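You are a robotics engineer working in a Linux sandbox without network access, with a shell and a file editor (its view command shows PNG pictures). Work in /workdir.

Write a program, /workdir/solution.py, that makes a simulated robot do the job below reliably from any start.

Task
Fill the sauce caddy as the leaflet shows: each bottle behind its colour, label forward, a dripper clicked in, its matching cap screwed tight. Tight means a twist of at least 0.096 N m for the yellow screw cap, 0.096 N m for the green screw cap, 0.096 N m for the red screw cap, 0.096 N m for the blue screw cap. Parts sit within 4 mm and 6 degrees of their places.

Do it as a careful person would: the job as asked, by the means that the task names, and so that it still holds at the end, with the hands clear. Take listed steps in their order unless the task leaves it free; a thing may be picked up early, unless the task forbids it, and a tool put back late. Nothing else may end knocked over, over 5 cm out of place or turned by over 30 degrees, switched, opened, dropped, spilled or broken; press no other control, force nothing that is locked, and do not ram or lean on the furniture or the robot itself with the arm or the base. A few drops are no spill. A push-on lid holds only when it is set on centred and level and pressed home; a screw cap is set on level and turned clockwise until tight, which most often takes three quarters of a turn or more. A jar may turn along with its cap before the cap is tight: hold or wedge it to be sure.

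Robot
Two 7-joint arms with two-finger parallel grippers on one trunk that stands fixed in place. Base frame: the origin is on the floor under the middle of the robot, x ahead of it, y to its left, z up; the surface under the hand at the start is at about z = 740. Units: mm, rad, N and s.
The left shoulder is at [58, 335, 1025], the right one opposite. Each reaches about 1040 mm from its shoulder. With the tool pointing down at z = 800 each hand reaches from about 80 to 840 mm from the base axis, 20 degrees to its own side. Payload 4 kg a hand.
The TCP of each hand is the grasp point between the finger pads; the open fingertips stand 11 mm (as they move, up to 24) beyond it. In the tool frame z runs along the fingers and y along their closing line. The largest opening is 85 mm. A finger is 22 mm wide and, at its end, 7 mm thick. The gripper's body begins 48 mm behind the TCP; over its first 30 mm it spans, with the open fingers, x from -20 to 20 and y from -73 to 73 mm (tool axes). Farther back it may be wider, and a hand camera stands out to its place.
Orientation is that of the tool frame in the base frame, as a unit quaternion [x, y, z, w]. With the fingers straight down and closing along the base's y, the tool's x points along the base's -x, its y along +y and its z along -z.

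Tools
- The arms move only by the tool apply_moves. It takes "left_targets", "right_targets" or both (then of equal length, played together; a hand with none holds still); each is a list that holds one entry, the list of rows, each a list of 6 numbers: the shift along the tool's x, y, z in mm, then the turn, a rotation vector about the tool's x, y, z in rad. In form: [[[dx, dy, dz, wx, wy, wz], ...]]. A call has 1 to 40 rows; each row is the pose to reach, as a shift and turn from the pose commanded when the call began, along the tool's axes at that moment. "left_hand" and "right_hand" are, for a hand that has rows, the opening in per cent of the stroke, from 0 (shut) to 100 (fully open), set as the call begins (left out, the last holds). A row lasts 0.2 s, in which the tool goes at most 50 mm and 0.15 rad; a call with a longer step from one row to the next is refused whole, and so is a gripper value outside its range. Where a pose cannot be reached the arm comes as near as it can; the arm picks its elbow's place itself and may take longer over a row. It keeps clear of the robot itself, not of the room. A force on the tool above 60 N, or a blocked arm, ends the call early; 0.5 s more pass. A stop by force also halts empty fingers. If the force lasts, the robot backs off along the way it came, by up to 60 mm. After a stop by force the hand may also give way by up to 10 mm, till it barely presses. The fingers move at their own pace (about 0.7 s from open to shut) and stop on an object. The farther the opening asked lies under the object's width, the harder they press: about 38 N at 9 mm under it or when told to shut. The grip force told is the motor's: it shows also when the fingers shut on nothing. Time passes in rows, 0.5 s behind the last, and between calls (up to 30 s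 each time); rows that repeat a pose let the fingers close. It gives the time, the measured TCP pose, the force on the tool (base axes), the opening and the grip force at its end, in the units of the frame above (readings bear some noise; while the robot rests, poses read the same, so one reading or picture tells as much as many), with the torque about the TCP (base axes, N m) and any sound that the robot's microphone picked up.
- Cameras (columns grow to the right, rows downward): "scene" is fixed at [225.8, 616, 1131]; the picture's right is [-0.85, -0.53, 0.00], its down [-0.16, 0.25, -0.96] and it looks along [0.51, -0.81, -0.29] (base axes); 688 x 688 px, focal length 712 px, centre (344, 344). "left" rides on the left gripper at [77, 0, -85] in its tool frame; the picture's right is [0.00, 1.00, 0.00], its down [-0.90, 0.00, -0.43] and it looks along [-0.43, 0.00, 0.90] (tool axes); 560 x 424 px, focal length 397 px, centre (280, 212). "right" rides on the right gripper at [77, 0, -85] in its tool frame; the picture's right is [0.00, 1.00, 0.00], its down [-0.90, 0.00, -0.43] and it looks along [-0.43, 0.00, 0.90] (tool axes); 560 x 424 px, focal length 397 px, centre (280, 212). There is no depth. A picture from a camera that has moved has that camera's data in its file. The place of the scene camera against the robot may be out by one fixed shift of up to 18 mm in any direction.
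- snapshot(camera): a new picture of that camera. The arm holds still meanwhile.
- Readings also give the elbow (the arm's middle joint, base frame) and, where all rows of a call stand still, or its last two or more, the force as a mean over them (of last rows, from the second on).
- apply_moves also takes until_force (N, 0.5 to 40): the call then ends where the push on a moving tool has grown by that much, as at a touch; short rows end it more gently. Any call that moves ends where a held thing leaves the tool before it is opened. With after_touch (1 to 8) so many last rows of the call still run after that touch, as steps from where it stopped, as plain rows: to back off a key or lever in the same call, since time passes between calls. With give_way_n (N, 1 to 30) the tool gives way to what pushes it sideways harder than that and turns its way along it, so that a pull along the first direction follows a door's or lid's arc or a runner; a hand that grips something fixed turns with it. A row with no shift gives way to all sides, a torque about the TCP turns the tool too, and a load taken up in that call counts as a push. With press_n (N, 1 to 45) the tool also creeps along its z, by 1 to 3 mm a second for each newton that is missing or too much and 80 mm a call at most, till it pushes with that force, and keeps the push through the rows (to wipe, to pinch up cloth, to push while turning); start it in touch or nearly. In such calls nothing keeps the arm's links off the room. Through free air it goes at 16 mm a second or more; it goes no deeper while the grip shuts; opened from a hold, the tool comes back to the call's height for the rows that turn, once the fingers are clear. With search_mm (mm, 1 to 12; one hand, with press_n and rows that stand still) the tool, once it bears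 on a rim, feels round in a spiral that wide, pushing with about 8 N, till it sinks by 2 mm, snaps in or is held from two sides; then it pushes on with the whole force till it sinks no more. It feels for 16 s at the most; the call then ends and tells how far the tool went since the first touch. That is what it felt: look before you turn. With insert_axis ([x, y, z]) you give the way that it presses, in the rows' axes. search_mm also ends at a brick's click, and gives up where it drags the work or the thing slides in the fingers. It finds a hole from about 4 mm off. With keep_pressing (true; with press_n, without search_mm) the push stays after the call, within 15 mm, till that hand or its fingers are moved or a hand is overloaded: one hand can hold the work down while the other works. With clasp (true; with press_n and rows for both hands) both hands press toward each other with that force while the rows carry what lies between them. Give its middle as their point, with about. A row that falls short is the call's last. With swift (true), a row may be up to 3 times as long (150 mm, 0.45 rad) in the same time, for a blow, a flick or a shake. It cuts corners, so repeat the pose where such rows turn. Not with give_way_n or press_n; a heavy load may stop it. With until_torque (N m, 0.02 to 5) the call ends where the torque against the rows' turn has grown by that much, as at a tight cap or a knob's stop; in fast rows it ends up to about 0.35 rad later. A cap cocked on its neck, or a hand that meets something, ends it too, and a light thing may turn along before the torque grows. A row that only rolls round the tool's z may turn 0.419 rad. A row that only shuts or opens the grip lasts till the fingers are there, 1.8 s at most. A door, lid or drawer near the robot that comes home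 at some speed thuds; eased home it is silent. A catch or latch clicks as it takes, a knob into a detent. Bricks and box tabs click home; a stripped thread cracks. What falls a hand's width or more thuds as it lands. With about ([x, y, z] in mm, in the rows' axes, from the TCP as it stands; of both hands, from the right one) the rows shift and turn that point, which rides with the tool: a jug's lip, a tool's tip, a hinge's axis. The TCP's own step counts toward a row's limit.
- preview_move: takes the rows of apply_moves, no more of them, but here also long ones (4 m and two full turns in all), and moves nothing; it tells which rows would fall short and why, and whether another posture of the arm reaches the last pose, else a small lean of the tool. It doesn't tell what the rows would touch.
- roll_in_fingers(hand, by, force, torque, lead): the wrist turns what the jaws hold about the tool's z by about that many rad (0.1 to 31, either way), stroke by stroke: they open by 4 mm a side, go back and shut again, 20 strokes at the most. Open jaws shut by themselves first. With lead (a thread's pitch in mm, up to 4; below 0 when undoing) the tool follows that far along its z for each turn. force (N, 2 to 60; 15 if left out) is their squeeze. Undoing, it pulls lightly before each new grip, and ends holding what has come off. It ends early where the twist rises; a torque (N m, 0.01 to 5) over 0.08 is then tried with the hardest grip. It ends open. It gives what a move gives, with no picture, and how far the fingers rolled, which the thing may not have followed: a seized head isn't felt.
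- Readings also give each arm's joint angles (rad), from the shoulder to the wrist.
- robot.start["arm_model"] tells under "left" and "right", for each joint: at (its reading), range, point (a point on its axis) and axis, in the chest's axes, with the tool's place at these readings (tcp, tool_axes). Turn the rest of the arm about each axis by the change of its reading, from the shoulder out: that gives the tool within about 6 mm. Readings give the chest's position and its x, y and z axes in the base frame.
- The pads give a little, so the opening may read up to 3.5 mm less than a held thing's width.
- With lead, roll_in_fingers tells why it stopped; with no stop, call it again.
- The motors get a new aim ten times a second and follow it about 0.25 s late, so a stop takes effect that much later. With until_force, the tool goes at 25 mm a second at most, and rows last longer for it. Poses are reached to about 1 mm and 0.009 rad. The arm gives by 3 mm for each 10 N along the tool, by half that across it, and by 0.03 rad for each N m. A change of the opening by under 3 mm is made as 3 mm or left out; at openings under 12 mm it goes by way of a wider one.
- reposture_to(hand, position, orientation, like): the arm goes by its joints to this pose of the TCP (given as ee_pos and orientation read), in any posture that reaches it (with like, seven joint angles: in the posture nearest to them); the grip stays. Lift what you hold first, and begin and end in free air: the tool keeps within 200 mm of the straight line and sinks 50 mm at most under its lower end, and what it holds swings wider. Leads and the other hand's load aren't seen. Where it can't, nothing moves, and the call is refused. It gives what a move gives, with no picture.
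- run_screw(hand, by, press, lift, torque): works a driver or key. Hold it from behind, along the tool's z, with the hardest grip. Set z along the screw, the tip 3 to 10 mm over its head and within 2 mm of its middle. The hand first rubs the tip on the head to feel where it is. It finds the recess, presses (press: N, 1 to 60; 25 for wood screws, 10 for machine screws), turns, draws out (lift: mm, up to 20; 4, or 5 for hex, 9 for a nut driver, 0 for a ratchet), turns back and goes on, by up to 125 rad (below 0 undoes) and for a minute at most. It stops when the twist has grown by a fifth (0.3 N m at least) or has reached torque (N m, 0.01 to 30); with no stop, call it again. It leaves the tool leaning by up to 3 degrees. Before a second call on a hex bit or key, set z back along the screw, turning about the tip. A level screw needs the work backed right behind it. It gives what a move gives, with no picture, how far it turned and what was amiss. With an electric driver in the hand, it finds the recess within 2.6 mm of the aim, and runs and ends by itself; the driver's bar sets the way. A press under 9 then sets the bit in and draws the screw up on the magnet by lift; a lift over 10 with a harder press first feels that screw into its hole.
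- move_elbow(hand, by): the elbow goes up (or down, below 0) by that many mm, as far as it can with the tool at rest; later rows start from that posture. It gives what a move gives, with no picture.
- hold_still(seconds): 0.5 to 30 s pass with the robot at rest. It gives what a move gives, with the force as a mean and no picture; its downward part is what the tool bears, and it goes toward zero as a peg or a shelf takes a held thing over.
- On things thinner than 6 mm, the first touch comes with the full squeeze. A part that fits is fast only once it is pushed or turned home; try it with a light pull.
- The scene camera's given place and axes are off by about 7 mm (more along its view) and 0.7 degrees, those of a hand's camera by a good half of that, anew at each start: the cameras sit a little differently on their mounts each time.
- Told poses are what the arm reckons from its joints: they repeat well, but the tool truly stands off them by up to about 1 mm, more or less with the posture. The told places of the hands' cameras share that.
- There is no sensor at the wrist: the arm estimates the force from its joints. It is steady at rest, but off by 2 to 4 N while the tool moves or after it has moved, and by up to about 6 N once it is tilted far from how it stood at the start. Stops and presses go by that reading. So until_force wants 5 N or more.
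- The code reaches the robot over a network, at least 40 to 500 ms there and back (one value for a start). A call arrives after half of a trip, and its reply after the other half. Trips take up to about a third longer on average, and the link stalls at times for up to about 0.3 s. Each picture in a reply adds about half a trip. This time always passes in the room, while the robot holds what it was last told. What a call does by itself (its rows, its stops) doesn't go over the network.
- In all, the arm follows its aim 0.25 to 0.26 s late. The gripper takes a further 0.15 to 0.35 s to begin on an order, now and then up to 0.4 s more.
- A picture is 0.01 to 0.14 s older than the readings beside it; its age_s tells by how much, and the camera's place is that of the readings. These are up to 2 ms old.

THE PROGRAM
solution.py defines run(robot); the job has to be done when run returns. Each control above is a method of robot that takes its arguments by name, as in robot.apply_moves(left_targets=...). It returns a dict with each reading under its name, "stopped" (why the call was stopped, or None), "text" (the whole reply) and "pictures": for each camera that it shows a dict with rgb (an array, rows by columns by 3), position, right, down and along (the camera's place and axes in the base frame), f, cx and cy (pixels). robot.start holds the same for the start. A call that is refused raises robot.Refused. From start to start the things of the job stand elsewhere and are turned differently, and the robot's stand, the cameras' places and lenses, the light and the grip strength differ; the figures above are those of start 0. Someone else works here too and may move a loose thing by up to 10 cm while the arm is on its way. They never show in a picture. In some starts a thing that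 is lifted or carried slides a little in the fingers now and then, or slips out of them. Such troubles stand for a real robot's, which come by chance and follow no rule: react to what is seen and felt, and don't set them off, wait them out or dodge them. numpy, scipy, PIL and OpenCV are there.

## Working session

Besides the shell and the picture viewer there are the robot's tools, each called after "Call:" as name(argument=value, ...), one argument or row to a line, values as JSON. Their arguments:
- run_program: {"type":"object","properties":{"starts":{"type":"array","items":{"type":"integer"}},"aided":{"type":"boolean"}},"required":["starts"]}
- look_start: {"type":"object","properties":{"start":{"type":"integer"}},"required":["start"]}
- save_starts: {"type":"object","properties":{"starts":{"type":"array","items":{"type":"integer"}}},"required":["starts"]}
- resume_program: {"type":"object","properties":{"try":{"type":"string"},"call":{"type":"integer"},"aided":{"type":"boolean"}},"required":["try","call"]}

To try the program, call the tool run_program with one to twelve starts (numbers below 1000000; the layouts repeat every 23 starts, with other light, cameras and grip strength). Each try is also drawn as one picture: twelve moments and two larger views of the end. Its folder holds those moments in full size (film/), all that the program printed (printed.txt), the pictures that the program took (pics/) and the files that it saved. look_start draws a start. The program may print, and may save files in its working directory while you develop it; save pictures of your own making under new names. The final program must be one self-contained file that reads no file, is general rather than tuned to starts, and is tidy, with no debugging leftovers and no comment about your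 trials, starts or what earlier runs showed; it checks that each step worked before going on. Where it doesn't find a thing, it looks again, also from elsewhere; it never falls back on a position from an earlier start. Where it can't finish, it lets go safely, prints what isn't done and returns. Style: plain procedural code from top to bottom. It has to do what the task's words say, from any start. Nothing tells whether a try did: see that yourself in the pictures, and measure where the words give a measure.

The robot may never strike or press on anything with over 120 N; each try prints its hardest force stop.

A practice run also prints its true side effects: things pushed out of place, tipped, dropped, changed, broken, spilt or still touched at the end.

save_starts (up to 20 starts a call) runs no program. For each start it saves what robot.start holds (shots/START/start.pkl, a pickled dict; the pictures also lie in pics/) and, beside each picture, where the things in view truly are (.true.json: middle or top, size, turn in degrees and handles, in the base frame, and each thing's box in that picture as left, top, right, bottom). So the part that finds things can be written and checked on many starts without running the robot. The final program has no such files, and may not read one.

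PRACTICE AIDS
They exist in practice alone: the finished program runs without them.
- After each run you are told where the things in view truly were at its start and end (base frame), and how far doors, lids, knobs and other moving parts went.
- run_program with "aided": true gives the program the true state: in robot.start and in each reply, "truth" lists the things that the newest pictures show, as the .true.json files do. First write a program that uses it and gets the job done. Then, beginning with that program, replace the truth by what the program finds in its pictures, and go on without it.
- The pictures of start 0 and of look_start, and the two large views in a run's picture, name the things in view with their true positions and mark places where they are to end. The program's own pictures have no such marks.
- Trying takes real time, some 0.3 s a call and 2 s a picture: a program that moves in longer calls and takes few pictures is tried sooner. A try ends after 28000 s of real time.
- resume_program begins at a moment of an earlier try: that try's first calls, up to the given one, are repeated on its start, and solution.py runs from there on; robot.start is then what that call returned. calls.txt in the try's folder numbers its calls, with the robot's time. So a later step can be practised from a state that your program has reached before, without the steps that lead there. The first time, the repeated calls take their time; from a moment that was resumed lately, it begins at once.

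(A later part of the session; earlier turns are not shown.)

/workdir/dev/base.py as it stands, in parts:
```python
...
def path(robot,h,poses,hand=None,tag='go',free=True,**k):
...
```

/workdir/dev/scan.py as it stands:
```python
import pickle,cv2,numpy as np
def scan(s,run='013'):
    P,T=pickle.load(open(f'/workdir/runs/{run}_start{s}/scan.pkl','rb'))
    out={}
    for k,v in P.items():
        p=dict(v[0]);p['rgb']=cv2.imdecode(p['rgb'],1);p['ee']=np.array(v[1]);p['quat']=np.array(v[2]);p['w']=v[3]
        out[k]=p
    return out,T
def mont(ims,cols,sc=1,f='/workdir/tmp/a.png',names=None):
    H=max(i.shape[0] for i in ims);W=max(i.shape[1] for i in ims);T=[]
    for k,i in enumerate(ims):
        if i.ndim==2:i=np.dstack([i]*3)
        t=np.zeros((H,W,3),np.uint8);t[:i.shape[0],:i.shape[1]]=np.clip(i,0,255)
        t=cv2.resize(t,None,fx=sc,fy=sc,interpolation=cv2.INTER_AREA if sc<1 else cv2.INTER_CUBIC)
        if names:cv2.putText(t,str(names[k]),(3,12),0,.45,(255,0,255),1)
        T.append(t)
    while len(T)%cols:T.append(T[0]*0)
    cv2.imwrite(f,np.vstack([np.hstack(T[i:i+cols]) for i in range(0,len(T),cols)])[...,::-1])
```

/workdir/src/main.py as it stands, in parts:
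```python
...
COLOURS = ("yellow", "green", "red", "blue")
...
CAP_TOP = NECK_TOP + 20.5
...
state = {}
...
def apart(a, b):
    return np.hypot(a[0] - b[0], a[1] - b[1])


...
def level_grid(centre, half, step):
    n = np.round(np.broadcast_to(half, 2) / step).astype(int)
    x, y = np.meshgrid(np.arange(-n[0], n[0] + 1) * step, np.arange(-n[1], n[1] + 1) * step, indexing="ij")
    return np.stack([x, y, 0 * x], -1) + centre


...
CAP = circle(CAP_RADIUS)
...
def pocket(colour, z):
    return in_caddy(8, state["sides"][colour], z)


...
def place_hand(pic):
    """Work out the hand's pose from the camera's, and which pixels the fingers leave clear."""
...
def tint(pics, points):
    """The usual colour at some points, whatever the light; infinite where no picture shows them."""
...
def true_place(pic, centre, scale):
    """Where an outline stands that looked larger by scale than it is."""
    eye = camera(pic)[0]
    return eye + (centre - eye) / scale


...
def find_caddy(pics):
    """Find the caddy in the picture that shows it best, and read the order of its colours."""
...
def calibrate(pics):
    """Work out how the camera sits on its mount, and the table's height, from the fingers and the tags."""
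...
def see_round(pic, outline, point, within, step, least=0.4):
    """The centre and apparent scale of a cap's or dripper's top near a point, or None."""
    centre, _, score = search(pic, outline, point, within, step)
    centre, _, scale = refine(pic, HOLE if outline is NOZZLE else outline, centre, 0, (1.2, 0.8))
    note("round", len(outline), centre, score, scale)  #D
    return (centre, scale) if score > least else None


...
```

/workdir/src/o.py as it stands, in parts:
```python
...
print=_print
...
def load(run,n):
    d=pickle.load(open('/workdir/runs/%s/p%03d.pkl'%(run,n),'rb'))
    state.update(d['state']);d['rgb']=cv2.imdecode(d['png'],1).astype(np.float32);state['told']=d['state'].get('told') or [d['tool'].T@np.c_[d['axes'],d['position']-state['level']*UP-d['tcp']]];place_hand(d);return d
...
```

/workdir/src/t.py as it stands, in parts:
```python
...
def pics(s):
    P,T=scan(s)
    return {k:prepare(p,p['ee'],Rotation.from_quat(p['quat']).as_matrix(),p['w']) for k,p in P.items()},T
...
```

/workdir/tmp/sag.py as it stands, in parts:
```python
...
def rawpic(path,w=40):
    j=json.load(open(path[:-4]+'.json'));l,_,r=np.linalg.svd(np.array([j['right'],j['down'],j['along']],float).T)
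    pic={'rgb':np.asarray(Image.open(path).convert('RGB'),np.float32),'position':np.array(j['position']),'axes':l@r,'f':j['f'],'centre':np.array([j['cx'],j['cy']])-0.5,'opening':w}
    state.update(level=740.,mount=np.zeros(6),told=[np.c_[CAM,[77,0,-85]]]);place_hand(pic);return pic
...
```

Call:
run_program(
  starts=[112,113,114,115,116,117,118,119,120,121,122,133],
  aided=false,
)

```text
start 112: the program ran to its end; ended at 1271 s after 825 calls; force stops 0; side effects: none; picture: runs/024_start112/film.png
truly, at the start (base frame, mm): sauce caddy middle [788.0, 11.0, 758.0], turned -93.0 degrees; yellow-label bottle middle [746.0, -276.0, 798.0], turned -80.0 degrees; green-label bottle middle [652.0, -191.0, 798.0], turned -84.0 degrees; red-label bottle middle [674.0, -118.0, 798.0], turned -58.0 degrees; blue-label bottle middle [567.0, -263.0, 798.0], turned -128.0 degrees; white dripper middle [681.0, 115.0, 760.0], turned -8.0 degrees; yellow screw cap middle [604.0, 56.0, 757.0], turned 7.0 degrees; white dripper middle [674.0, 68.0, 760.0], turned -8.0 degrees; green screw cap middle [583.0, -157.0, 757.0], turned -8.0 degrees; white dripper middle [667.0, 20.0, 760.0], turned -8.0 degrees; red screw cap middle [575.0, 160.0, 757.0], turned 21.0 degrees; white dripper middle [660.0, -27.0, 760.0], turned -8.0 degrees; blue screw cap middle [579.0, -102.0, 757.0], turned 6.0 degrees; dripper stand middle [670.0, 44.0, 748.0], turned -98.0 degrees
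truly, at the end (base frame, mm): sauce caddy middle [788.0, 11.0, 758.0], turned -93.0 degrees; yellow-label bottle middle [803.0, 112.0, 808.0], turned -96.0 degrees; green-label bottle middle [798.0, 45.0, 808.0], turned -96.0 degrees; red-label bottle middle [794.0, -23.0, 808.0], turned -96.0 degrees; blue-label bottle middle [790.0, -91.0, 808.0], turned -96.0 degrees; white dripper middle [803.0, 112.0, 870.0], turned -12.0 degrees; yellow screw cap middle [803.0, 112.0, 869.0], turned 30.0 degrees; white dripper middle [798.0, 45.0, 870.0], turned -9.0 degrees; green screw cap middle [798.0, 45.0, 869.0], turned -5.0 degrees; white dripper middle [790.0, -91.0, 870.0], turned -14.0 degrees; red screw cap middle [794.0, -23.0, 869.0], turned 39.0 degrees; white dripper middle [794.0, -23.0, 870.0], turned -15.0 degrees; blue screw cap middle [790.0, -91.0, 869.0], turned 40.0 degrees; sauce caddy leaflet middle [1003.0, -58.0, 873.0], turned -86.0 degrees; dripper stand middle [670.0, 44.0, 748.0], turned -98.0 degrees
Done: four bottles are in their pockets, with drippers clicked in and caps tight.

start 113: the program ran to its end; ended at 1689 s after 1254 calls; force stops 0; side effects: none; picture: runs/024_start113/film.png
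truly, at the start (base frame, mm): sauce caddy middle [788.0, 27.0, 758.0], turned -94.0 degrees; yellow-label bottle middle [776.0, -262.0, 798.0], turned -113.0 degrees; green-label bottle middle [613.0, -203.0, 798.0], turned -82.0 degrees; red-label bottle middle [645.0, -113.0, 798.0], turned -104.0 degrees; blue-label bottle middle [701.0, -259.0, 798.0], turned -101.0 degrees; white dripper middle [657.0, 99.0, 760.0], turned 3.0 degrees; yellow screw cap middle [543.0, 65.0, 757.0], turned -1.0 degrees; white dripper middle [660.0, 51.0, 760.0], turned 3.0 degrees; green screw cap middle [576.0, -143.0, 757.0], turned -8.0 degrees; white dripper middle [662.0, 3.0, 760.0], turned 3.0 degrees; red screw cap middle [617.0, 162.0, 757.0], turned 39.0 degrees; white dripper middle [664.0, -45.0, 760.0], turned 3.0 degrees; blue screw cap middle [568.0, -70.0, 757.0], turned -36.0 degrees; dripper stand middle [661.0, 27.0, 748.0], turned -87.0 degrees
truly, at the end (base frame, mm): sauce caddy middle [788.0, 28.0, 758.0], turned -94.0 degrees; yellow-label bottle middle [803.0, 129.0, 808.0], turned -96.0 degrees; green-label bottle middle [798.0, 61.0, 808.0], turned -96.0 degrees; red-label bottle middle [794.0, -7.0, 808.0], turned -96.0 degrees; blue-label bottle middle [789.0, -75.0, 808.0], turned -96.0 degrees; white dripper middle [803.0, 129.0, 870.0], turned 1.0 degrees; yellow screw cap middle [803.0, 129.0, 869.0], turned 16.0 degrees; white dripper middle [798.0, 61.0, 870.0], turned -4.0 degrees; green screw cap middle [798.0, 61.0, 869.0], turned 24.0 degrees; white dripper middle [794.0, -7.0, 870.0], turned -4.0 degrees; red screw cap middle [794.0, -7.0, 869.0], turned 56.0 degrees; white dripper middle [789.0, -75.0, 870.0], turned -4.0 degrees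; blue screw cap middle [789.0, -75.0, 869.0], turned -9.0 degrees; sauce caddy leaflet middle [975.0, -34.0, 873.0], turned -87.0 degrees; dripper stand middle [661.0, 27.0, 748.0], turned -87.0 degrees
Trying again: the green cap is not screwed down tight
Trying again: the green cap is not screwed down tight
Trying again: the green cap is not screwed down tight
Trying again: the green cap is not screwed down tight
Trying again: the red cap is not screwed down tight
Trying again: the red cap is not screwed down tight
Trying again: the red cap is not screwed down tight
Trying again: the red cap is not screwed down tight
Trying again: the red cap is not screwed down tight
Trying again: the red cap is not screwed down tight
Trying again: the red cap is not screwed down tight
Trying again: the red cap is not screwed down tight
Not done: the red bottle got no further than 'cap on'.

start 114: the program ran to its end; ended at 1312 s after 863 calls; force stops 0; side effects: none; picture: runs/024_start114/film.png
truly, at the start (base frame, mm): sauce caddy middle [795.0, 21.0, 758.0], turned -82.0 degrees; yellow-label bottle middle [715.0, -320.0, 798.0], turned -115.0 degrees; green-label bottle middle [579.0, -175.0, 798.0], turned -60.0 degrees; red-label bottle middle [730.0, -211.0, 798.0], turned -54.0 degrees; blue-label bottle middle [583.0, -259.0, 798.0], turned -98.0 degrees; white dripper middle [634.0, 58.0, 760.0], turned 11.0 degrees; yellow screw cap middle [551.0, 47.0, 757.0], turned -11.0 degrees; white dripper middle [643.0, 11.0, 760.0], turned 11.0 degrees; green screw cap middle [650.0, -172.0, 757.0], turned -16.0 degrees; white dripper middle [652.0, -36.0, 760.0], turned 11.0 degrees; red screw cap middle [579.0, 173.0, 757.0], turned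 -11.0 degrees; white dripper middle [662.0, -83.0, 760.0], turned 11.0 degrees; blue screw cap middle [551.0, -6.0, 757.0], turned -3.0 degrees; dripper stand middle [648.0, -12.0, 748.0], turned -79.0 degrees
truly, at the end (base frame, mm): sauce caddy middle [796.0, 20.0, 758.0], turned -82.0 degrees; yellow-label bottle middle [790.0, 123.0, 808.0], turned -85.0 degrees; green-label bottle middle [799.0, 55.0, 808.0], turned -85.0 degrees; red-label bottle middle [808.0, -12.0, 808.0], turned -84.0 degrees; blue-label bottle middle [818.0, -80.0, 808.0], turned -85.0 degrees; white dripper middle [790.0, 123.0, 870.0], turned 10.0 degrees; yellow screw cap middle [790.0, 123.0, 869.0], turned -21.0 degrees; white dripper middle [799.0, 55.0, 870.0], turned 12.0 degrees; green screw cap middle [799.0, 55.0, 869.0], turned 33.0 degrees; white dripper middle [808.0, -12.0, 870.0], turned 14.0 degrees; red screw cap middle [808.0, -12.0, 869.0], turned 18.0 degrees; white dripper middle [818.0, -80.0, 870.0], turned 19.0 degrees; blue screw cap middle [818.0, -80.0, 869.0], turned 31.0 degrees; sauce caddy leaflet middle [993.0, -47.0, 873.0], turned -90.0 degrees; dripper stand middle [648.0, -12.0, 748.0], turned -79.0 degrees
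Done: four bottles are in their pockets, with drippers clicked in and caps tight.

start 115: the program ran to its end; ended at 1235 s after 851 calls; force stops 0; side effects: none; picture: runs/024_start115/film.png
truly, at the start (base frame, mm): sauce caddy middle [804.0, 36.0, 758.0], turned -92.0 degrees; yellow-label bottle middle [731.0, -277.0, 798.0], turned -76.0 degrees; green-label bottle middle [642.0, -189.0, 798.0], turned -106.0 degrees; red-label bottle middle [758.0, -201.0, 798.0], turned -66.0 degrees; blue-label bottle middle [663.0, -316.0, 798.0], turned -108.0 degrees; white dripper middle [640.0, 30.0, 760.0], turned 17.0 degrees; yellow screw cap middle [572.0, 40.0, 757.0], turned 6.0 degrees; white dripper middle [654.0, -16.0, 760.0], turned 17.0 degrees; green screw cap middle [564.0, -133.0, 757.0], turned 11.0 degrees; white dripper middle [668.0, -62.0, 760.0], turned 17.0 degrees; red screw cap middle [565.0, 122.0, 757.0], turned 18.0 degrees; white dripper middle [682.0, -108.0, 760.0], turned 17.0 degrees; blue screw cap middle [694.0, 126.0, 757.0], turned -4.0 degrees; dripper stand middle [661.0, -39.0, 748.0], turned -73.0 degrees
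truly, at the end (base frame, mm): sauce caddy middle [804.0, 36.0, 758.0], turned -92.0 degrees; yellow-label bottle middle [816.0, 138.0, 808.0], turned -95.0 degrees; green-label bottle middle [813.0, 70.0, 808.0], turned -95.0 degrees; red-label bottle middle [810.0, 2.0, 808.0], turned -95.0 degrees; blue-label bottle middle [807.0, -66.0, 808.0], turned -95.0 degrees; white dripper middle [816.0, 138.0, 870.0], turned 19.0 degrees; yellow screw cap middle [816.0, 138.0, 869.0], turned 31.0 degrees; green screw cap middle [813.0, 70.0, 869.0], turned 45.0 degrees; white dripper middle [810.0, 2.0, 870.0], turned 16.0 degrees; red screw cap middle [810.0, 2.0, 869.0], turned 37.0 degrees; white dripper middle [807.0, -66.0, 870.0], turned 17.0 degrees; blue screw cap middle [807.0, -66.0, 869.0], turned 20.0 degrees; sauce caddy leaflet middle [1011.0, -87.0, 873.0], turned -90.0 degrees; dripper stand middle [661.0, -39.0, 748.0], turned -73.0 degrees
Done: four bottles are in their pockets, with drippers clicked in and caps tight.

start 116: the program ran to its end; ended at 1230 s after 881 calls; force stops 0; side effects: none; picture: runs/024_start116/film.png
truly, at the start (base frame, mm): sauce caddy middle [762.0, 15.0, 758.0], turned -94.0 degrees; yellow-label bottle middle [775.0, -286.0, 798.0], turned -104.0 degrees; green-label bottle middle [573.0, -182.0, 798.0], turned -91.0 degrees; red-label bottle middle [687.0, -174.0, 798.0], turned -100.0 degrees; blue-label bottle middle [674.0, -330.0, 798.0], turned -88.0 degrees; white dripper middle [637.0, 143.0, 760.0], turned -1.0 degrees; yellow screw cap middle [575.0, 70.0, 757.0], turned 19.0 degrees; white dripper middle [637.0, 95.0, 760.0], turned -1.0 degrees; green screw cap middle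 [565.0, -91.0, 757.0], turned 31.0 degrees; white dripper middle [636.0, 47.0, 760.0], turned -1.0 degrees; red screw cap middle [566.0, 176.0, 757.0], turned 10.0 degrees; white dripper middle [635.0, -1.0, 760.0], turned -1.0 degrees; blue screw cap middle [637.0, -115.0, 757.0], turned 6.0 degrees; dripper stand middle [636.0, 71.0, 748.0], turned -91.0 degrees
truly, at the end (base frame, mm): sauce caddy middle [762.0, 15.0, 758.0], turned -94.0 degrees; yellow-label bottle middle [778.0, 116.0, 808.0], turned -97.0 degrees; green-label bottle middle [773.0, 49.0, 808.0], turned -97.0 degrees; red-label bottle middle [768.0, -19.0, 808.0], turned -97.0 degrees; blue-label bottle middle [763.0, -87.0, 808.0], turned -97.0 degrees; white dripper middle [778.0, 116.0, 870.0], turned -8.0 degrees; yellow screw cap middle [778.0, 116.0, 869.0], turned 43.0 degrees; white dripper middle [763.0, -87.0, 870.0], turned -11.0 degrees; green screw cap middle [773.0, 49.0, 869.0], turned 57.0 degrees; white dripper middle [773.0, 49.0, 870.0], turned -14.0 degrees; red screw cap middle [768.0, -19.0, 869.0], turned 27.0 degrees; white dripper middle [768.0, -19.0, 870.0], turned -8.0 degrees; blue screw cap middle [763.0, -87.0, 869.0], turned 37.0 degrees; sauce caddy leaflet middle [950.0, -106.0, 873.0], turned -88.0 degrees; dripper stand middle [636.0, 71.0, 748.0], turned -91.0 degrees
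Trying again: the yellow cap has slid in the fingers and may not be level
Done: four bottles are in their pockets, with drippers clicked in and caps tight.

start 117: the program ran to its end; ended at 1352 s after 925 calls; force stops 0; side effects: none; picture: runs/024_start117/film.png
truly, at the start (base frame, mm): sauce caddy middle [782.0, 1.0, 758.0], turned -93.0 degrees; yellow-label bottle middle [736.0, -321.0, 798.0], turned -120.0 degrees; green-label bottle middle [571.0, -146.0, 798.0], turned -106.0 degrees; red-label bottle middle [697.0, -201.0, 798.0], turned -54.0 degrees; blue-label bottle middle [608.0, -220.0, 798.0], turned -103.0 degrees; white dripper middle [649.0, 151.0, 760.0], turned 12.0 degrees; yellow screw cap middle [582.0, 43.0, 757.0], turned -21.0 degrees; white dripper middle [659.0, 104.0, 760.0], turned 12.0 degrees; green screw cap middle [659.0, -85.0, 757.0], turned -22.0 degrees; white dripper middle [669.0, 57.0, 760.0], turned 12.0 degrees; red screw cap middle [583.0, 152.0, 757.0], turned 28.0 degrees; white dripper middle [679.0, 10.0, 760.0], turned 12.0 degrees; blue screw cap middle [555.0, -26.0, 757.0], turned 14.0 degrees; dripper stand middle [664.0, 80.0, 748.0], turned -78.0 degrees
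truly, at the end (base frame, mm): sauce caddy middle [782.0, 1.0, 758.0], turned -93.0 degrees; yellow-label bottle middle [796.0, 102.0, 808.0], turned -95.0 degrees; green-label bottle middle [792.0, 35.0, 808.0], turned -96.0 degrees; red-label bottle middle [788.0, -33.0, 808.0], turned -96.0 degrees; blue-label bottle middle [784.0, -101.0, 808.0], turned -96.0 degrees; white dripper middle [784.0, -101.0, 870.0], turned -4.0 degrees; yellow screw cap middle [796.0, 102.0, 869.0], turned -2.0 degrees; white dripper middle [788.0, -33.0, 870.0], turned 0.0 degrees; green screw cap middle [792.0, 35.0, 869.0], turned 13.0 degrees; white dripper middle [796.0, 102.0, 870.0], turned 6.0 degrees; red screw cap middle [788.0, -33.0, 869.0], turned 47.0 degrees; white dripper middle [792.0, 35.0, 870.0], turned -1.0 degrees; blue screw cap middle [784.0, -101.0, 869.0], turned 43.0 degrees; sauce caddy leaflet middle [990.0, -148.0, 873.0], turned -91.0 degrees; dripper stand middle [664.0, 80.0, 748.0], turned -78.0 degrees
The green bottle slid in the fingers or did not go into its pocket; taking it anew.
Trying again: the green cap has slid in the fingers and may not be level
Done: four bottles are in their pockets, with drippers clicked in and caps tight.

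start 118: the program ran to its end; ended at 1474 s after 850 calls; force stops 0; side effects: none; picture: runs/024_start118/film.png
truly, at the start (base frame, mm): sauce caddy middle [772.0, 29.0, 758.0], turned -94.0 degrees; yellow-label bottle middle [762.0, -267.0, 798.0], turned -73.0 degrees; green-label bottle middle [628.0, -156.0, 798.0], turned -59.0 degrees; red-label bottle middle [709.0, -184.0, 798.0], turned -109.0 degrees; blue-label bottle middle [609.0, -315.0, 798.0], turned -129.0 degrees; white dripper middle [637.0, 163.0, 760.0], turned 2.0 degrees; yellow screw cap middle [635.0, -41.0, 757.0], turned -12.0 degrees; white dripper middle [639.0, 115.0, 760.0], turned 2.0 degrees; green screw cap middle [635.0, -94.0, 757.0], turned 15.0 degrees; white dripper middle [641.0, 67.0, 760.0], turned 2.0 degrees; red screw cap middle [582.0, 172.0, 757.0], turned -20.0 degrees; white dripper middle [644.0, 19.0, 760.0], turned 2.0 degrees; blue screw cap middle [559.0, -46.0, 757.0], turned -7.0 degrees; dripper stand middle [640.0, 91.0, 748.0], turned -88.0 degrees
truly, at the end (base frame, mm): sauce caddy middle [773.0, 29.0, 758.0], turned -94.0 degrees; yellow-label bottle middle [787.0, 130.0, 808.0], turned -96.0 degrees; green-label bottle middle [783.0, 63.0, 808.0], turned -96.0 degrees; red-label bottle middle [778.0, -5.0, 808.0], turned -96.0 degrees; blue-label bottle middle [774.0, -73.0, 808.0], turned -96.0 degrees; white dripper middle [774.0, -73.0, 870.0], turned -9.0 degrees; yellow screw cap middle [787.0, 130.0, 869.0], turned -34.0 degrees; white dripper middle [787.0, 130.0, 870.0], turned 1.0 degrees; green screw cap middle [783.0, 63.0, 869.0], turned 47.0 degrees; white dripper middle [783.0, 63.0, 870.0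], turned -9.0 degrees; red screw cap middle [778.0, -5.0, 869.0], turned -3.0 degrees; white dripper middle [778.0, -5.0, 870.0], turned -4.0 degrees; blue screw cap middle [774.0, -73.0, 869.0], turned 21.0 degrees; sauce caddy leaflet middle [993.0, -92.0, 873.0], turned -93.0 degrees; dripper stand middle [640.0, 91.0, 748.0], turned -88.0 degrees
Done: four bottles are in their pockets, with drippers clicked in and caps tight.

start 119: the program ran to its end; ended at 1671 s after 1023 calls; force stops 0; side effects: none; picture: runs/024_start119/film.png
truly, at the start (base frame, mm): sauce caddy middle [796.0, 31.0, 758.0], turned -79.0 degrees; yellow-label bottle middle [779.0, -280.0, 798.0], turned -66.0 degrees; green-label bottle middle [652.0, -128.0, 798.0], turned -102.0 degrees; red-label bottle middle [695.0, -225.0, 798.0], turned -86.0 degrees; blue-label bottle middle [586.0, -301.0, 798.0], turned -116.0 degrees; white dripper middle [665.0, 100.0, 760.0], turned -4.0 degrees; yellow screw cap middle [544.0, 73.0, 757.0], turned -1.0 degrees; white dripper middle [661.0, 52.0, 760.0], turned -4.0 degrees; green screw cap middle [574.0, -151.0, 757.0], turned 14.0 degrees; white dripper middle [658.0, 4.0, 760.0], turned -4.0 degrees; red screw cap middle [646.0, 181.0, 757.0], turned -8.0 degrees; white dripper middle [655.0, -44.0, 760.0], turned -4.0 degrees; blue screw cap middle [549.0, -1.0, 757.0], turned -23.0 degrees; dripper stand middle [660.0, 28.0, 748.0], turned -94.0 degrees
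truly, at the end (base frame, mm): sauce caddy middle [796.0, 31.0, 758.0], turned -80.0 degrees; yellow-label bottle middle [786.0, 133.0, 808.0], turned -82.0 degrees; green-label bottle middle [798.0, 66.0, 808.0], turned -82.0 degrees; red-label bottle middle [810.0, -1.0, 808.0], turned -82.0 degrees; blue-label bottle middle [822.0, -68.0, 808.0], turned -82.0 degrees; white dripper middle [786.0, 133.0, 870.0], turned 0.0 degrees; yellow screw cap middle [786.0, 133.0, 869.0], turned 46.0 degrees; white dripper middle [798.0, 66.0, 870.0], turned 1.0 degrees; green screw cap middle [798.0, 66.0, 869.0], turned 61.0 degrees; white dripper middle [810.0, -1.0, 870.0], turned 4.0 degrees; red screw cap middle [810.0, -1.0, 869.0], turned 27.0 degrees; white dripper middle [822.0, -68.0, 870.0], turned 16.0 degrees; blue screw cap middle [822.0, -68.0, 869.0], turned 24.0 degrees; sauce caddy leaflet middle [1004.0, -66.0, 873.0], turned -86.0 degrees; dripper stand middle [660.0, 28.0, 748.0], turned -94.0 degrees
Trying again: the red cap has slid in the fingers and may not be level
Trying again: the red cap has slid in the fingers and may not be level
Trying again: the blue cap has slid in the fingers and may not be level
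Done: four bottles are in their pockets, with drippers clicked in and caps tight.

start 120: the program ran to its end; ended at 1197 s after 855 calls; force stops 0; side effects: none; picture: runs/024_start120/film.png
truly, at the start (base frame, mm): sauce caddy middle [765.0, 10.0, 758.0], turned -90.0 degrees; yellow-label bottle middle [753.0, -296.0, 798.0], turned -61.0 degrees; green-label bottle middle [576.0, -140.0, 798.0], turned -117.0 degrees; red-label bottle middle [758.0, -213.0, 798.0], turned -111.0 degrees; blue-label bottle middle [679.0, -231.0, 798.0], turned -82.0 degrees; white dripper middle [644.0, 134.0, 760.0], turned -5.0 degrees; yellow screw cap middle [548.0, 39.0, 757.0], turned 12.0 degrees; white dripper middle [640.0, 86.0, 760.0], turned -5.0 degrees; green screw cap middle [601.0, -78.0, 757.0], turned 6.0 degrees; white dripper middle [636.0, 39.0, 760.0], turned -5.0 degrees; red screw cap middle [557.0, 136.0, 757.0], turned -1.0 degrees; white dripper middle [632.0, -9.0, 760.0], turned -5.0 degrees; blue screw cap middle [568.0, -25.0, 757.0], turned 15.0 degrees; dripper stand middle [638.0, 62.0, 748.0], turned -95.0 degrees
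truly, at the end (base frame, mm): sauce caddy middle [765.0, 10.0, 758.0], turned -90.0 degrees; yellow-label bottle middle [773.0, 112.0, 808.0], turned -92.0 degrees; green-label bottle middle [773.0, 44.0, 808.0], turned -92.0 degrees; red-label bottle middle [773.0, -24.0, 808.0], turned -92.0 degrees; blue-label bottle middle [774.0, -92.0, 808.0], turned -92.0 degrees; white dripper middle [773.0, 112.0, 870.0], turned 2.0 degrees; yellow screw cap middle [773.0, 112.0, 869.0], turned 43.0 degrees; white dripper middle [774.0, -92.0, 870.0], turned -13.0 degrees; green screw cap middle [773.0, 44.0, 869.0], turned 27.0 degrees; white dripper middle [773.0, 44.0, 870.0], turned -13.0 degrees; red screw cap middle [773.0, -24.0, 869.0], turned 20.0 degrees; white dripper middle [773.0, -24.0, 870.0], turned -8.0 degrees; blue screw cap middle [774.0, -92.0, 869.0], turned 46.0 degrees; sauce caddy leaflet middle [993.0, -34.0, 873.0], turned -85.0 degrees; dripper stand middle [638.0, 62.0, 748.0], turned -95.0 degrees
Done: four bottles are in their pockets, with drippers clicked in and caps tight.

start 121: the program ran to its end; ended at 1227 s after 879 calls; force stops 0; side effects: none; picture: runs/024_start121/film.png
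truly, at the start (base frame, mm): sauce caddy middle [770.0, 6.0, 758.0], turned -97.0 degrees; yellow-label bottle middle [714.0, -305.0, 798.0], turned -63.0 degrees; green-label bottle middle [594.0, -187.0, 798.0], turned -88.0 degrees; red-label bottle middle [711.0, -209.0, 798.0], turned -104.0 degrees; blue-label bottle middle [562.0, -250.0, 798.0], turned -100.0 degrees; white dripper middle [633.0, 94.0, 760.0], turned 7.0 degrees; yellow screw cap middle [574.0, 51.0, 757.0], turned -9.0 degrees; white dripper middle [640.0, 47.0, 760.0], turned 7.0 degrees; green screw cap middle [612.0, -117.0, 757.0], turned -3.0 degrees; white dripper middle [646.0, -1.0, 760.0], turned 7.0 degrees; red screw cap middle [570.0, 116.0, 757.0], turned 2.0 degrees; white dripper middle [652.0, -49.0, 760.0], turned 7.0 degrees; blue screw cap middle [550.0, -28.0, 757.0], turned 0.0 degrees; dripper stand middle [643.0, 23.0, 748.0], turned -83.0 degrees
truly, at the end (base frame, mm): sauce caddy middle [769.0, 6.0, 758.0], turned -97.0 degrees; yellow-label bottle middle [789.0, 106.0, 808.0], turned -100.0 degrees; green-label bottle middle [781.0, 39.0, 808.0], turned -99.0 degrees; red-label bottle middle [773.0, -29.0, 808.0], turned -99.0 degrees; blue-label bottle middle [765.0, -96.0, 808.0], turned -99.0 degrees; white dripper middle [789.0, 106.0, 870.0], turned 0.0 degrees; yellow screw cap middle [789.0, 106.0, 869.0], turned 10.0 degrees; white dripper middle [765.0, -96.0, 870.0], turned -8.0 degrees; green screw cap middle [781.0, 39.0, 869.0], turned 27.0 degrees; white dripper middle [781.0, 39.0, 870.0], turned -3.0 degrees; red screw cap middle [773.0, -29.0, 869.0], turned 17.0 degrees; white dripper middle [773.0, -29.0, 870.0], turned -3.0 degrees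; blue screw cap middle [765.0, -96.0, 869.0], turned 25.0 degrees; dripper stand middle [643.0, 23.0, 748.0], turned -83.0 degrees; sauce caddy leaflet middle [996.0, -74.0, 873.0], turned -90.0 degrees
Done: four bottles are in their pockets, with drippers clicked in and caps tight.

start 122: the program ran to its end; ended at 1294 s after 889 calls; force stops 0; side effects: none; picture: runs/024_start122/film.png
truly, at the start (base frame, mm): sauce caddy middle [792.0, 12.0, 758.0], turned -79.0 degrees; yellow-label bottle middle [731.0, -255.0, 798.0], turned -85.0 degrees; green-label bottle middle [569.0, -131.0, 798.0], turned -116.0 degrees; red-label bottle middle [658.0, -205.0, 798.0], turned -69.0 degrees; blue-label bottle middle [731.0, -316.0, 798.0], turned -94.0 degrees; white dripper middle [646.0, 90.0, 760.0], turned 9.0 degrees; yellow screw cap middle [654.0, 158.0, 757.0], turned 13.0 degrees; white dripper middle [654.0, 43.0, 760.0], turned 9.0 degrees; green screw cap middle [557.0, -68.0, 757.0], turned 13.0 degrees; white dripper middle [661.0, -5.0, 760.0], turned 9.0 degrees; red screw cap middle [548.0, 54.0, 757.0], turned -14.0 degrees; white dripper middle [669.0, -52.0, 760.0], turned 9.0 degrees; blue screw cap middle [652.0, -109.0, 757.0], turned 8.0 degrees; dripper stand middle [658.0, 19.0, 748.0], turned -81.0 degrees
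truly, at the end (base frame, mm): sauce caddy middle [792.0, 12.0, 758.0], turned -80.0 degrees; yellow-label bottle middle [782.0, 113.0, 808.0], turned -82.0 degrees; green-label bottle middle [794.0, 47.0, 808.0], turned -82.0 degrees; red-label bottle middle [807.0, -20.0, 808.0], turned -82.0 degrees; blue-label bottle middle [819.0, -87.0, 808.0], turned -82.0 degrees; white dripper middle [782.0, 113.0, 870.0], turned 11.0 degrees; yellow screw cap middle [782.0, 113.0, 869.0], turned 44.0 degrees; white dripper middle [794.0, 47.0, 870.0], turned 11.0 degrees; green screw cap middle [794.0, 47.0, 869.0], turned 55.0 degrees; white dripper middle [819.0, -87.0, 870.0], turned 15.0 degrees; red screw cap middle [807.0, -20.0, 869.0], turned 22.0 degrees; white dripper middle [807.0, -20.0, 870.0], turned 20.0 degrees; blue screw cap middle [819.0, -87.0, 869.0], turned 54.0 degrees; sauce caddy leaflet middle [1009.0, -35.0, 873.0], turned -89.0 degrees; dripper stand middle [658.0, 19.0, 748.0], turned -81.0 degrees
Trying again: the cap is not between the fingers
Done: four bottles are in their pockets, with drippers clicked in and caps tight.

start 133: the program ran to its end; ended at 1260 s after 887 calls; force stops 0; side effects: none; picture: runs/024_start133/film.png
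truly, at the start (base frame, mm): sauce caddy middle [790.0, 21.0, 758.0], turned -86.0 degrees; yellow-label bottle middle [728.0, -277.0, 798.0], turned -55.0 degrees; green-label bottle middle [634.0, -207.0, 798.0], turned -113.0 degrees; red-label bottle middle [705.0, -210.0, 798.0], turned -88.0 degrees; blue-label bottle middle [606.0, -316.0, 798.0], turned -81.0 degrees; white dripper middle [682.0, 10.0, 760.0], turned -13.0 degrees; yellow screw cap middle [672.0, 103.0, 757.0], turned 35.0 degrees; white dripper middle [671.0, -36.0, 760.0], turned -13.0 degrees; green screw cap middle [590.0, -108.0, 757.0], turned 1.0 degrees; white dripper middle [660.0, -83.0, 760.0], turned -13.0 degrees; red screw cap middle [573.0, 58.0, 757.0], turned 21.0 degrees; white dripper middle [649.0, -130.0, 760.0], turned -13.0 degrees; blue screw cap middle [547.0, -35.0, 757.0], turned -19.0 degrees; dripper stand middle [665.0, -60.0, 748.0], turned -103.0 degrees
truly, at the end (base frame, mm): sauce caddy middle [790.0, 21.0, 758.0], turned -86.0 degrees; yellow-label bottle middle [791.0, 123.0, 808.0], turned -89.0 degrees; green-label bottle middle [796.0, 55.0, 808.0], turned -88.0 degrees; red-label bottle middle [800.0, -13.0, 808.0], turned -89.0 degrees; blue-label bottle middle [804.0, -80.0, 808.0], turned -89.0 degrees; white dripper middle [791.0, 123.0, 870.0], turned -9.0 degrees; yellow screw cap middle [791.0, 123.0, 869.0], turned 66.0 degrees; white dripper middle [796.0, 55.0, 870.0], turned -16.0 degrees; green screw cap middle [796.0, 55.0, 869.0], turned 42.0 degrees; white dripper middle [800.0, -13.0, 870.0], turned -8.0 degrees; red screw cap middle [800.0, -13.0, 869.0], turned 50.0 degrees; white dripper middle [804.0, -80.0, 870.0],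 turned -6.0 degrees; blue screw cap middle [804.0, -80.0, 869.0], turned 16.0 degrees; sauce caddy leaflet middle [988.0, -79.0, 873.0], turned -86.0 degrees; dripper stand middle [665.0, -60.0, 748.0], turned -103.0 degrees
Done: four bottles are in their pockets, with drippers clicked in and caps tight.
```

```bash
cd /workdir; diff <(grep -v '#D$' src/main.py) solution.py && echo same; cat > tmp/c113.py <<'E'
__name__='x'
exec(open('/workdir/tmp/sag.py').read())
d='runs/024_start113'
fs=sorted(glob.glob(d+'/pics/*_right.png'),key=lambda f:int(os.path.basename(f).split('_')[0]))
ims=[];names=[]
for f in fs:
    p=json.load(open(f[:-4]+'.json'))['position'];n=int(os.path.basename(f).split('_')[0])
    if n>330 and 995<p[2]<1022 and p[0]>740:
        print(n,p);ims.append(np.asarray(Image.open(f).convert('RGB'),np.float32)[170:,130:430]);names.append(n)
mont(ims[:24],6,0.9,names=names[:24])
E
python tmp/c113.py | tail -32; grep -h "cap done" runs/019*/notes.txt runs/017*/notes.txt | head -3; grep -n "def screw_cap" -A42 src/main.py | grep "#D"
```

```text
same
518 [793.3, 130.0, 1006.5]
654 [795.6, 61.7, 1006.5]
690 [794.6, 61.3, 1011.7]
726 [794.6, 61.2, 1011.7]
764 [794.7, 60.7, 1013.6]
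800 [796.3, 60.7, 1012.9]
929 [789.9, -7.1, 1006.3]
965 [791.2, -7.1, 1013.1]
1001 [791.9, -7.2, 1010.9]
1037 [790.9, -6.5, 1012.3]
1073 [790.2, -6.4, 1011.3]
1110 [789.7, -6.3, 1008.5]
1145 [790.6, -5.6, 1012.2]
1181 [790.6, -6.8, 1011.7]
1319 [784.4, -73.0, 1006.9]
457/66 cap done yellow 16 15 0.169 [816.67 136.88 147.96] (((816.000 138.000 869.000) 30.000 0))
581/72 cap done green 13 12 0.165 [814.06  69.21 147.57] (((814.000 70.000 869.000) 45.000 0))
696/78 cap done red 12 11 0.231 [811.29   1.25 147.85] (((811.000 2.000 869.000) 38.000 0))
1103-        note("stroke", len(twists) // 2 * span, np.array(twists[-2:]), tool_pose()[0] + tool_pose()[1] @ top - point, state["reply"]["right_ft_force"], state["reply"]["right_finger_force"])  #D
1114-    note("cap done", colour, len(twists) // 2, free_strokes, twist, true_place(pic, *seen) if seen else None, truth(colour + " screw"))  #D
```

View /workdir/tmp/a.png

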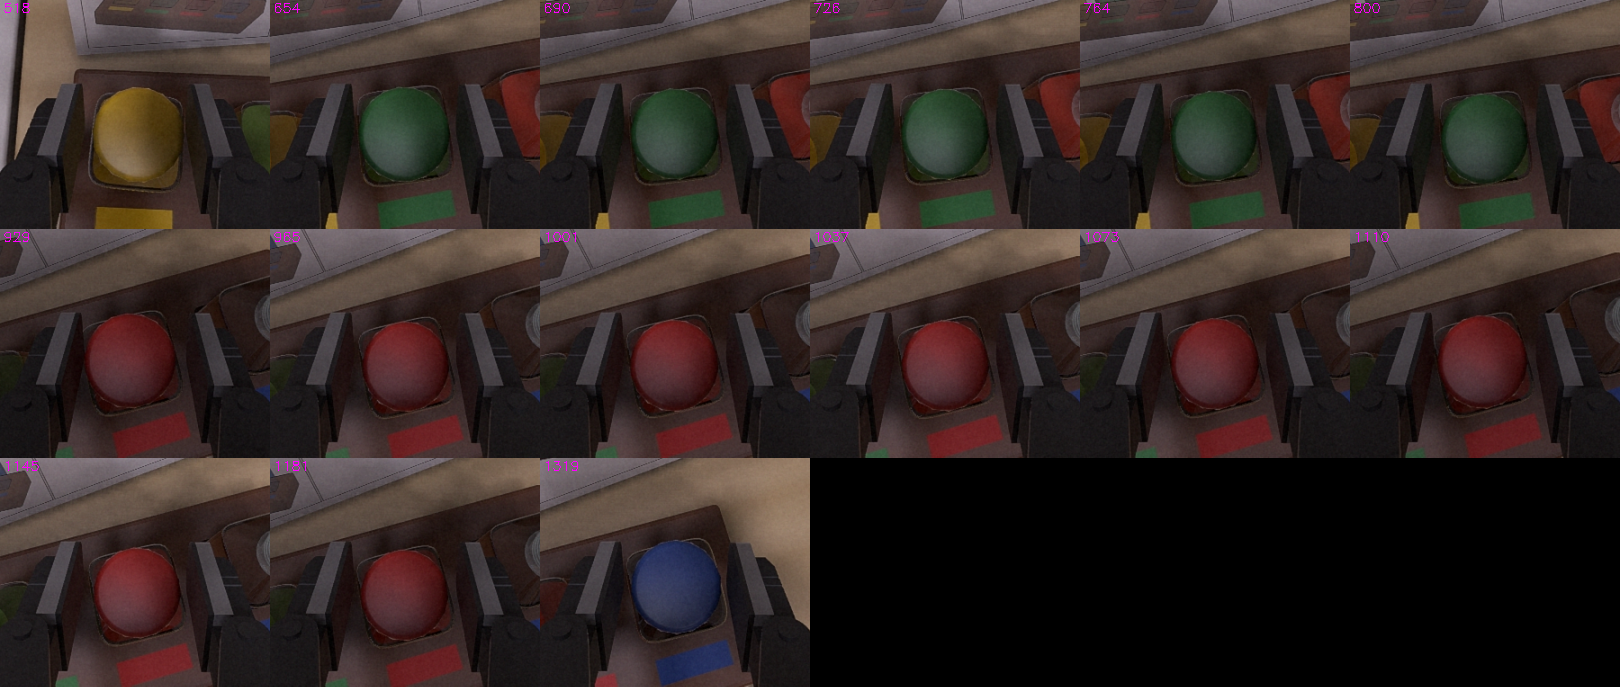

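```bash
cd /workdir; python - <<'E'
exec(open('/workdir/src/o.py').read())
for r in ('019_start0','019_start21','019_start38'):
    d=load(r,10);print(np.mean(state['told'],0).round(3).tolist(),state['mount'],state['level'])
E
grep -h "cap done" runs/01[79]*/notes.txt | sed 's/.*\[\(.*\)\].*/\1/' | awk '{print $3}' | sort -n | tr '\n' ' '
cat > tmp/c113b.py <<'E'
__name__='x'
exec(open('/workdir/tmp/sag.py').read())
import multiprocessing as mp
def files(d):return sorted(glob.glob(d+'/pics/*_right.png'),key=lambda f:int(os.path.basename(f).split('_')[0]))[1:]
def calib(d):
    fs=files(d);pics=[rawpic(f,85.1) for f in fs[:9]]
    state.update(wood=np.zeros(3),failures=0);state['wood']=tint(pics[:6],level_grid(np.array([680,-150,0]),(150,270),10))
    find_caddy(pics[:6]);calibrate(pics)
    return dict(state)
def get(f,st,w):
    pic=rawpic(f,w);state.update(st);place_hand(pic);return pic
def job(d):
    try:
        st=calib(d);pickle.dump(st,open('tmp/cal_%s.pkl'%d[5:],'wb'));out=[]
        for f in files(d):
            p=json.load(open(f[:-4]+'.json'))['position'];n=int(os.path.basename(f).split('_')[0])
            if n>330 and 990<p[2]<1016 and p[0]>700:
                pic=get(f,st,38);col=min(COLOURS,key=lambda c:apart(pocket(c,0),pic['tcp']))
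                if apart(pocket(col,0),pic['tcp'])>14 or not 147<pic['tcp'][2]<160:continue
                seen=see_round(pic,CAP,pocket(col,CAP_TOP),4,0.3)
                out.append('%s%.1f'%(col[0],true_place(pic,*seen)[2]) if seen else col[0]+'None')
        return d[5:]+' lvl %.1f '%st['level']+' '.join(out)
    except Exception as e:return d+' '+repr(e)
if sys.argv[1:]==['go']:
    from concurrent.futures import ThreadPoolExecutor
    for d in sorted(glob.glob('runs/02[24]_start*')):print(job(d),flush=True)
E
echo; time python tmp/c113b.py go
```

```text
[[0.0, -0.903, -0.431, 77.811], [1.0, 0.001, -0.001, -0.268], [0.001, -0.431, 0.903, -85.074]] [-0.42  3.14  4.74 -0.   -0.    0.  ] 740.3052447217902
[[0.002, -0.903, -0.43, 76.831], [1.0, 0.002, 0.0, -0.161], [0.001, -0.43, 0.903, -85.973]] [-4.21  0.14 -1.59 -0.    0.01 -0.  ] 741.0286828194569
[[0.001, -0.903, -0.43, 77.924], [1.0, 0.001, -0.001, 0.385], [0.002, -0.43, 0.903, -85.183]] [-0.36  4.58 -8.21  0.01 -0.   -0.  ] 741.0818365122327
143.15 145.28 145.3 145.48 145.67 145.83 145.95 145.95 145.99 146.07 146.08 146.08 146.18 146.25 146.26 146.3 146.37 146.39 146.39 146.4 146.43 146.48 146.57 146.6 146.67 146.68 146.68 146.68 146.73 146.75 146.76 146.79 146.79 146.86 146.88 146.9 146.91 146.91 146.95 146.97 146.98 146.99 146.99 147. 147.04 147.09 147.15 147.23 147.25 147.32 147.32 147.35 147.37 147.41 147.42 147.43 147.45 147.48 147.55 147.57 147.61 147.62 147.64 147.66 147.67 147.67 147.67 147.77 147.82 147.84 147.85 147.87 147.88 147.92 147.96 147.98 148.08 148.08 148.29 
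022_start100 lvl 740.6 y148.0 g147.9 r148.0 b148.0
022_start101 lvl 741.7 y146.5 g146.9 r145.8 b146.7
022_start102 lvl 740.7 y147.7 g147.6 r147.1 b147.7
022_start103 lvl 741.0 y147.3 g147.4 r148.0 b147.7
022_start104 lvl 742.4 y147.2 g147.5 r147.8 b147.9
022_start105 lvl 741.3 y147.4 g147.4 r147.4 b147.7
022_start106 lvl 741.6 y147.5 g147.9 r147.8 b148.2
022_start107 lvl 741.3 y145.6 g142.5 r148.3 b148.3
022_start108 lvl 740.9 y146.5 g146.5 r146.3 b147.5
022_start109 lvl 741.6 y146.6 g146.9 r147.4 b147.2
022_start110 lvl 741.0 g147.6 b147.7
022_start111 lvl 741.1 y147.3 g147.2 r147.3 b147.8
024_start112 lvl 740.4 y147.4 g147.5 r147.4 b147.5
024_start113 lvl 742.5 y145.2 g150.1 g149.4 g149.5 g144.9 g145.3 r150.2 r150.2 r150.1 r150.6 r150.5 r149.6 r149.8 r150.1 b149.9
024_start114 lvl 742.4 y147.7 g147.1 r148.3 b147.4
024_start115 lvl 740.7 y146.9 g147.2 r147.0 b148.0
024_start116 lvl 740.5 y147.2 g147.8 r147.5 b147.3
024_start117 lvl 741.7 y146.2 g146.3 r146.0 b146.5
024_start118 lvl 740.9 y148.3 g147.2 r147.3 b147.7
024_start119 lvl 740.3 y148.1 g147.9 r147.7 b147.7
024_start120 lvl 741.2 y147.7 g147.6 r147.5 b147.6
024_start121 lvl 741.1 y147.2 g147.4 r147.6 b147.9
024_start122 lvl 740.8 y147.3 g141.7 r144.7 b147.5
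024_start133 lvl 740.8 y148.0 g147.2 r147.5 b147.6
real	1m25.136s
user	1m28.147s
sys	0m1.878s
```

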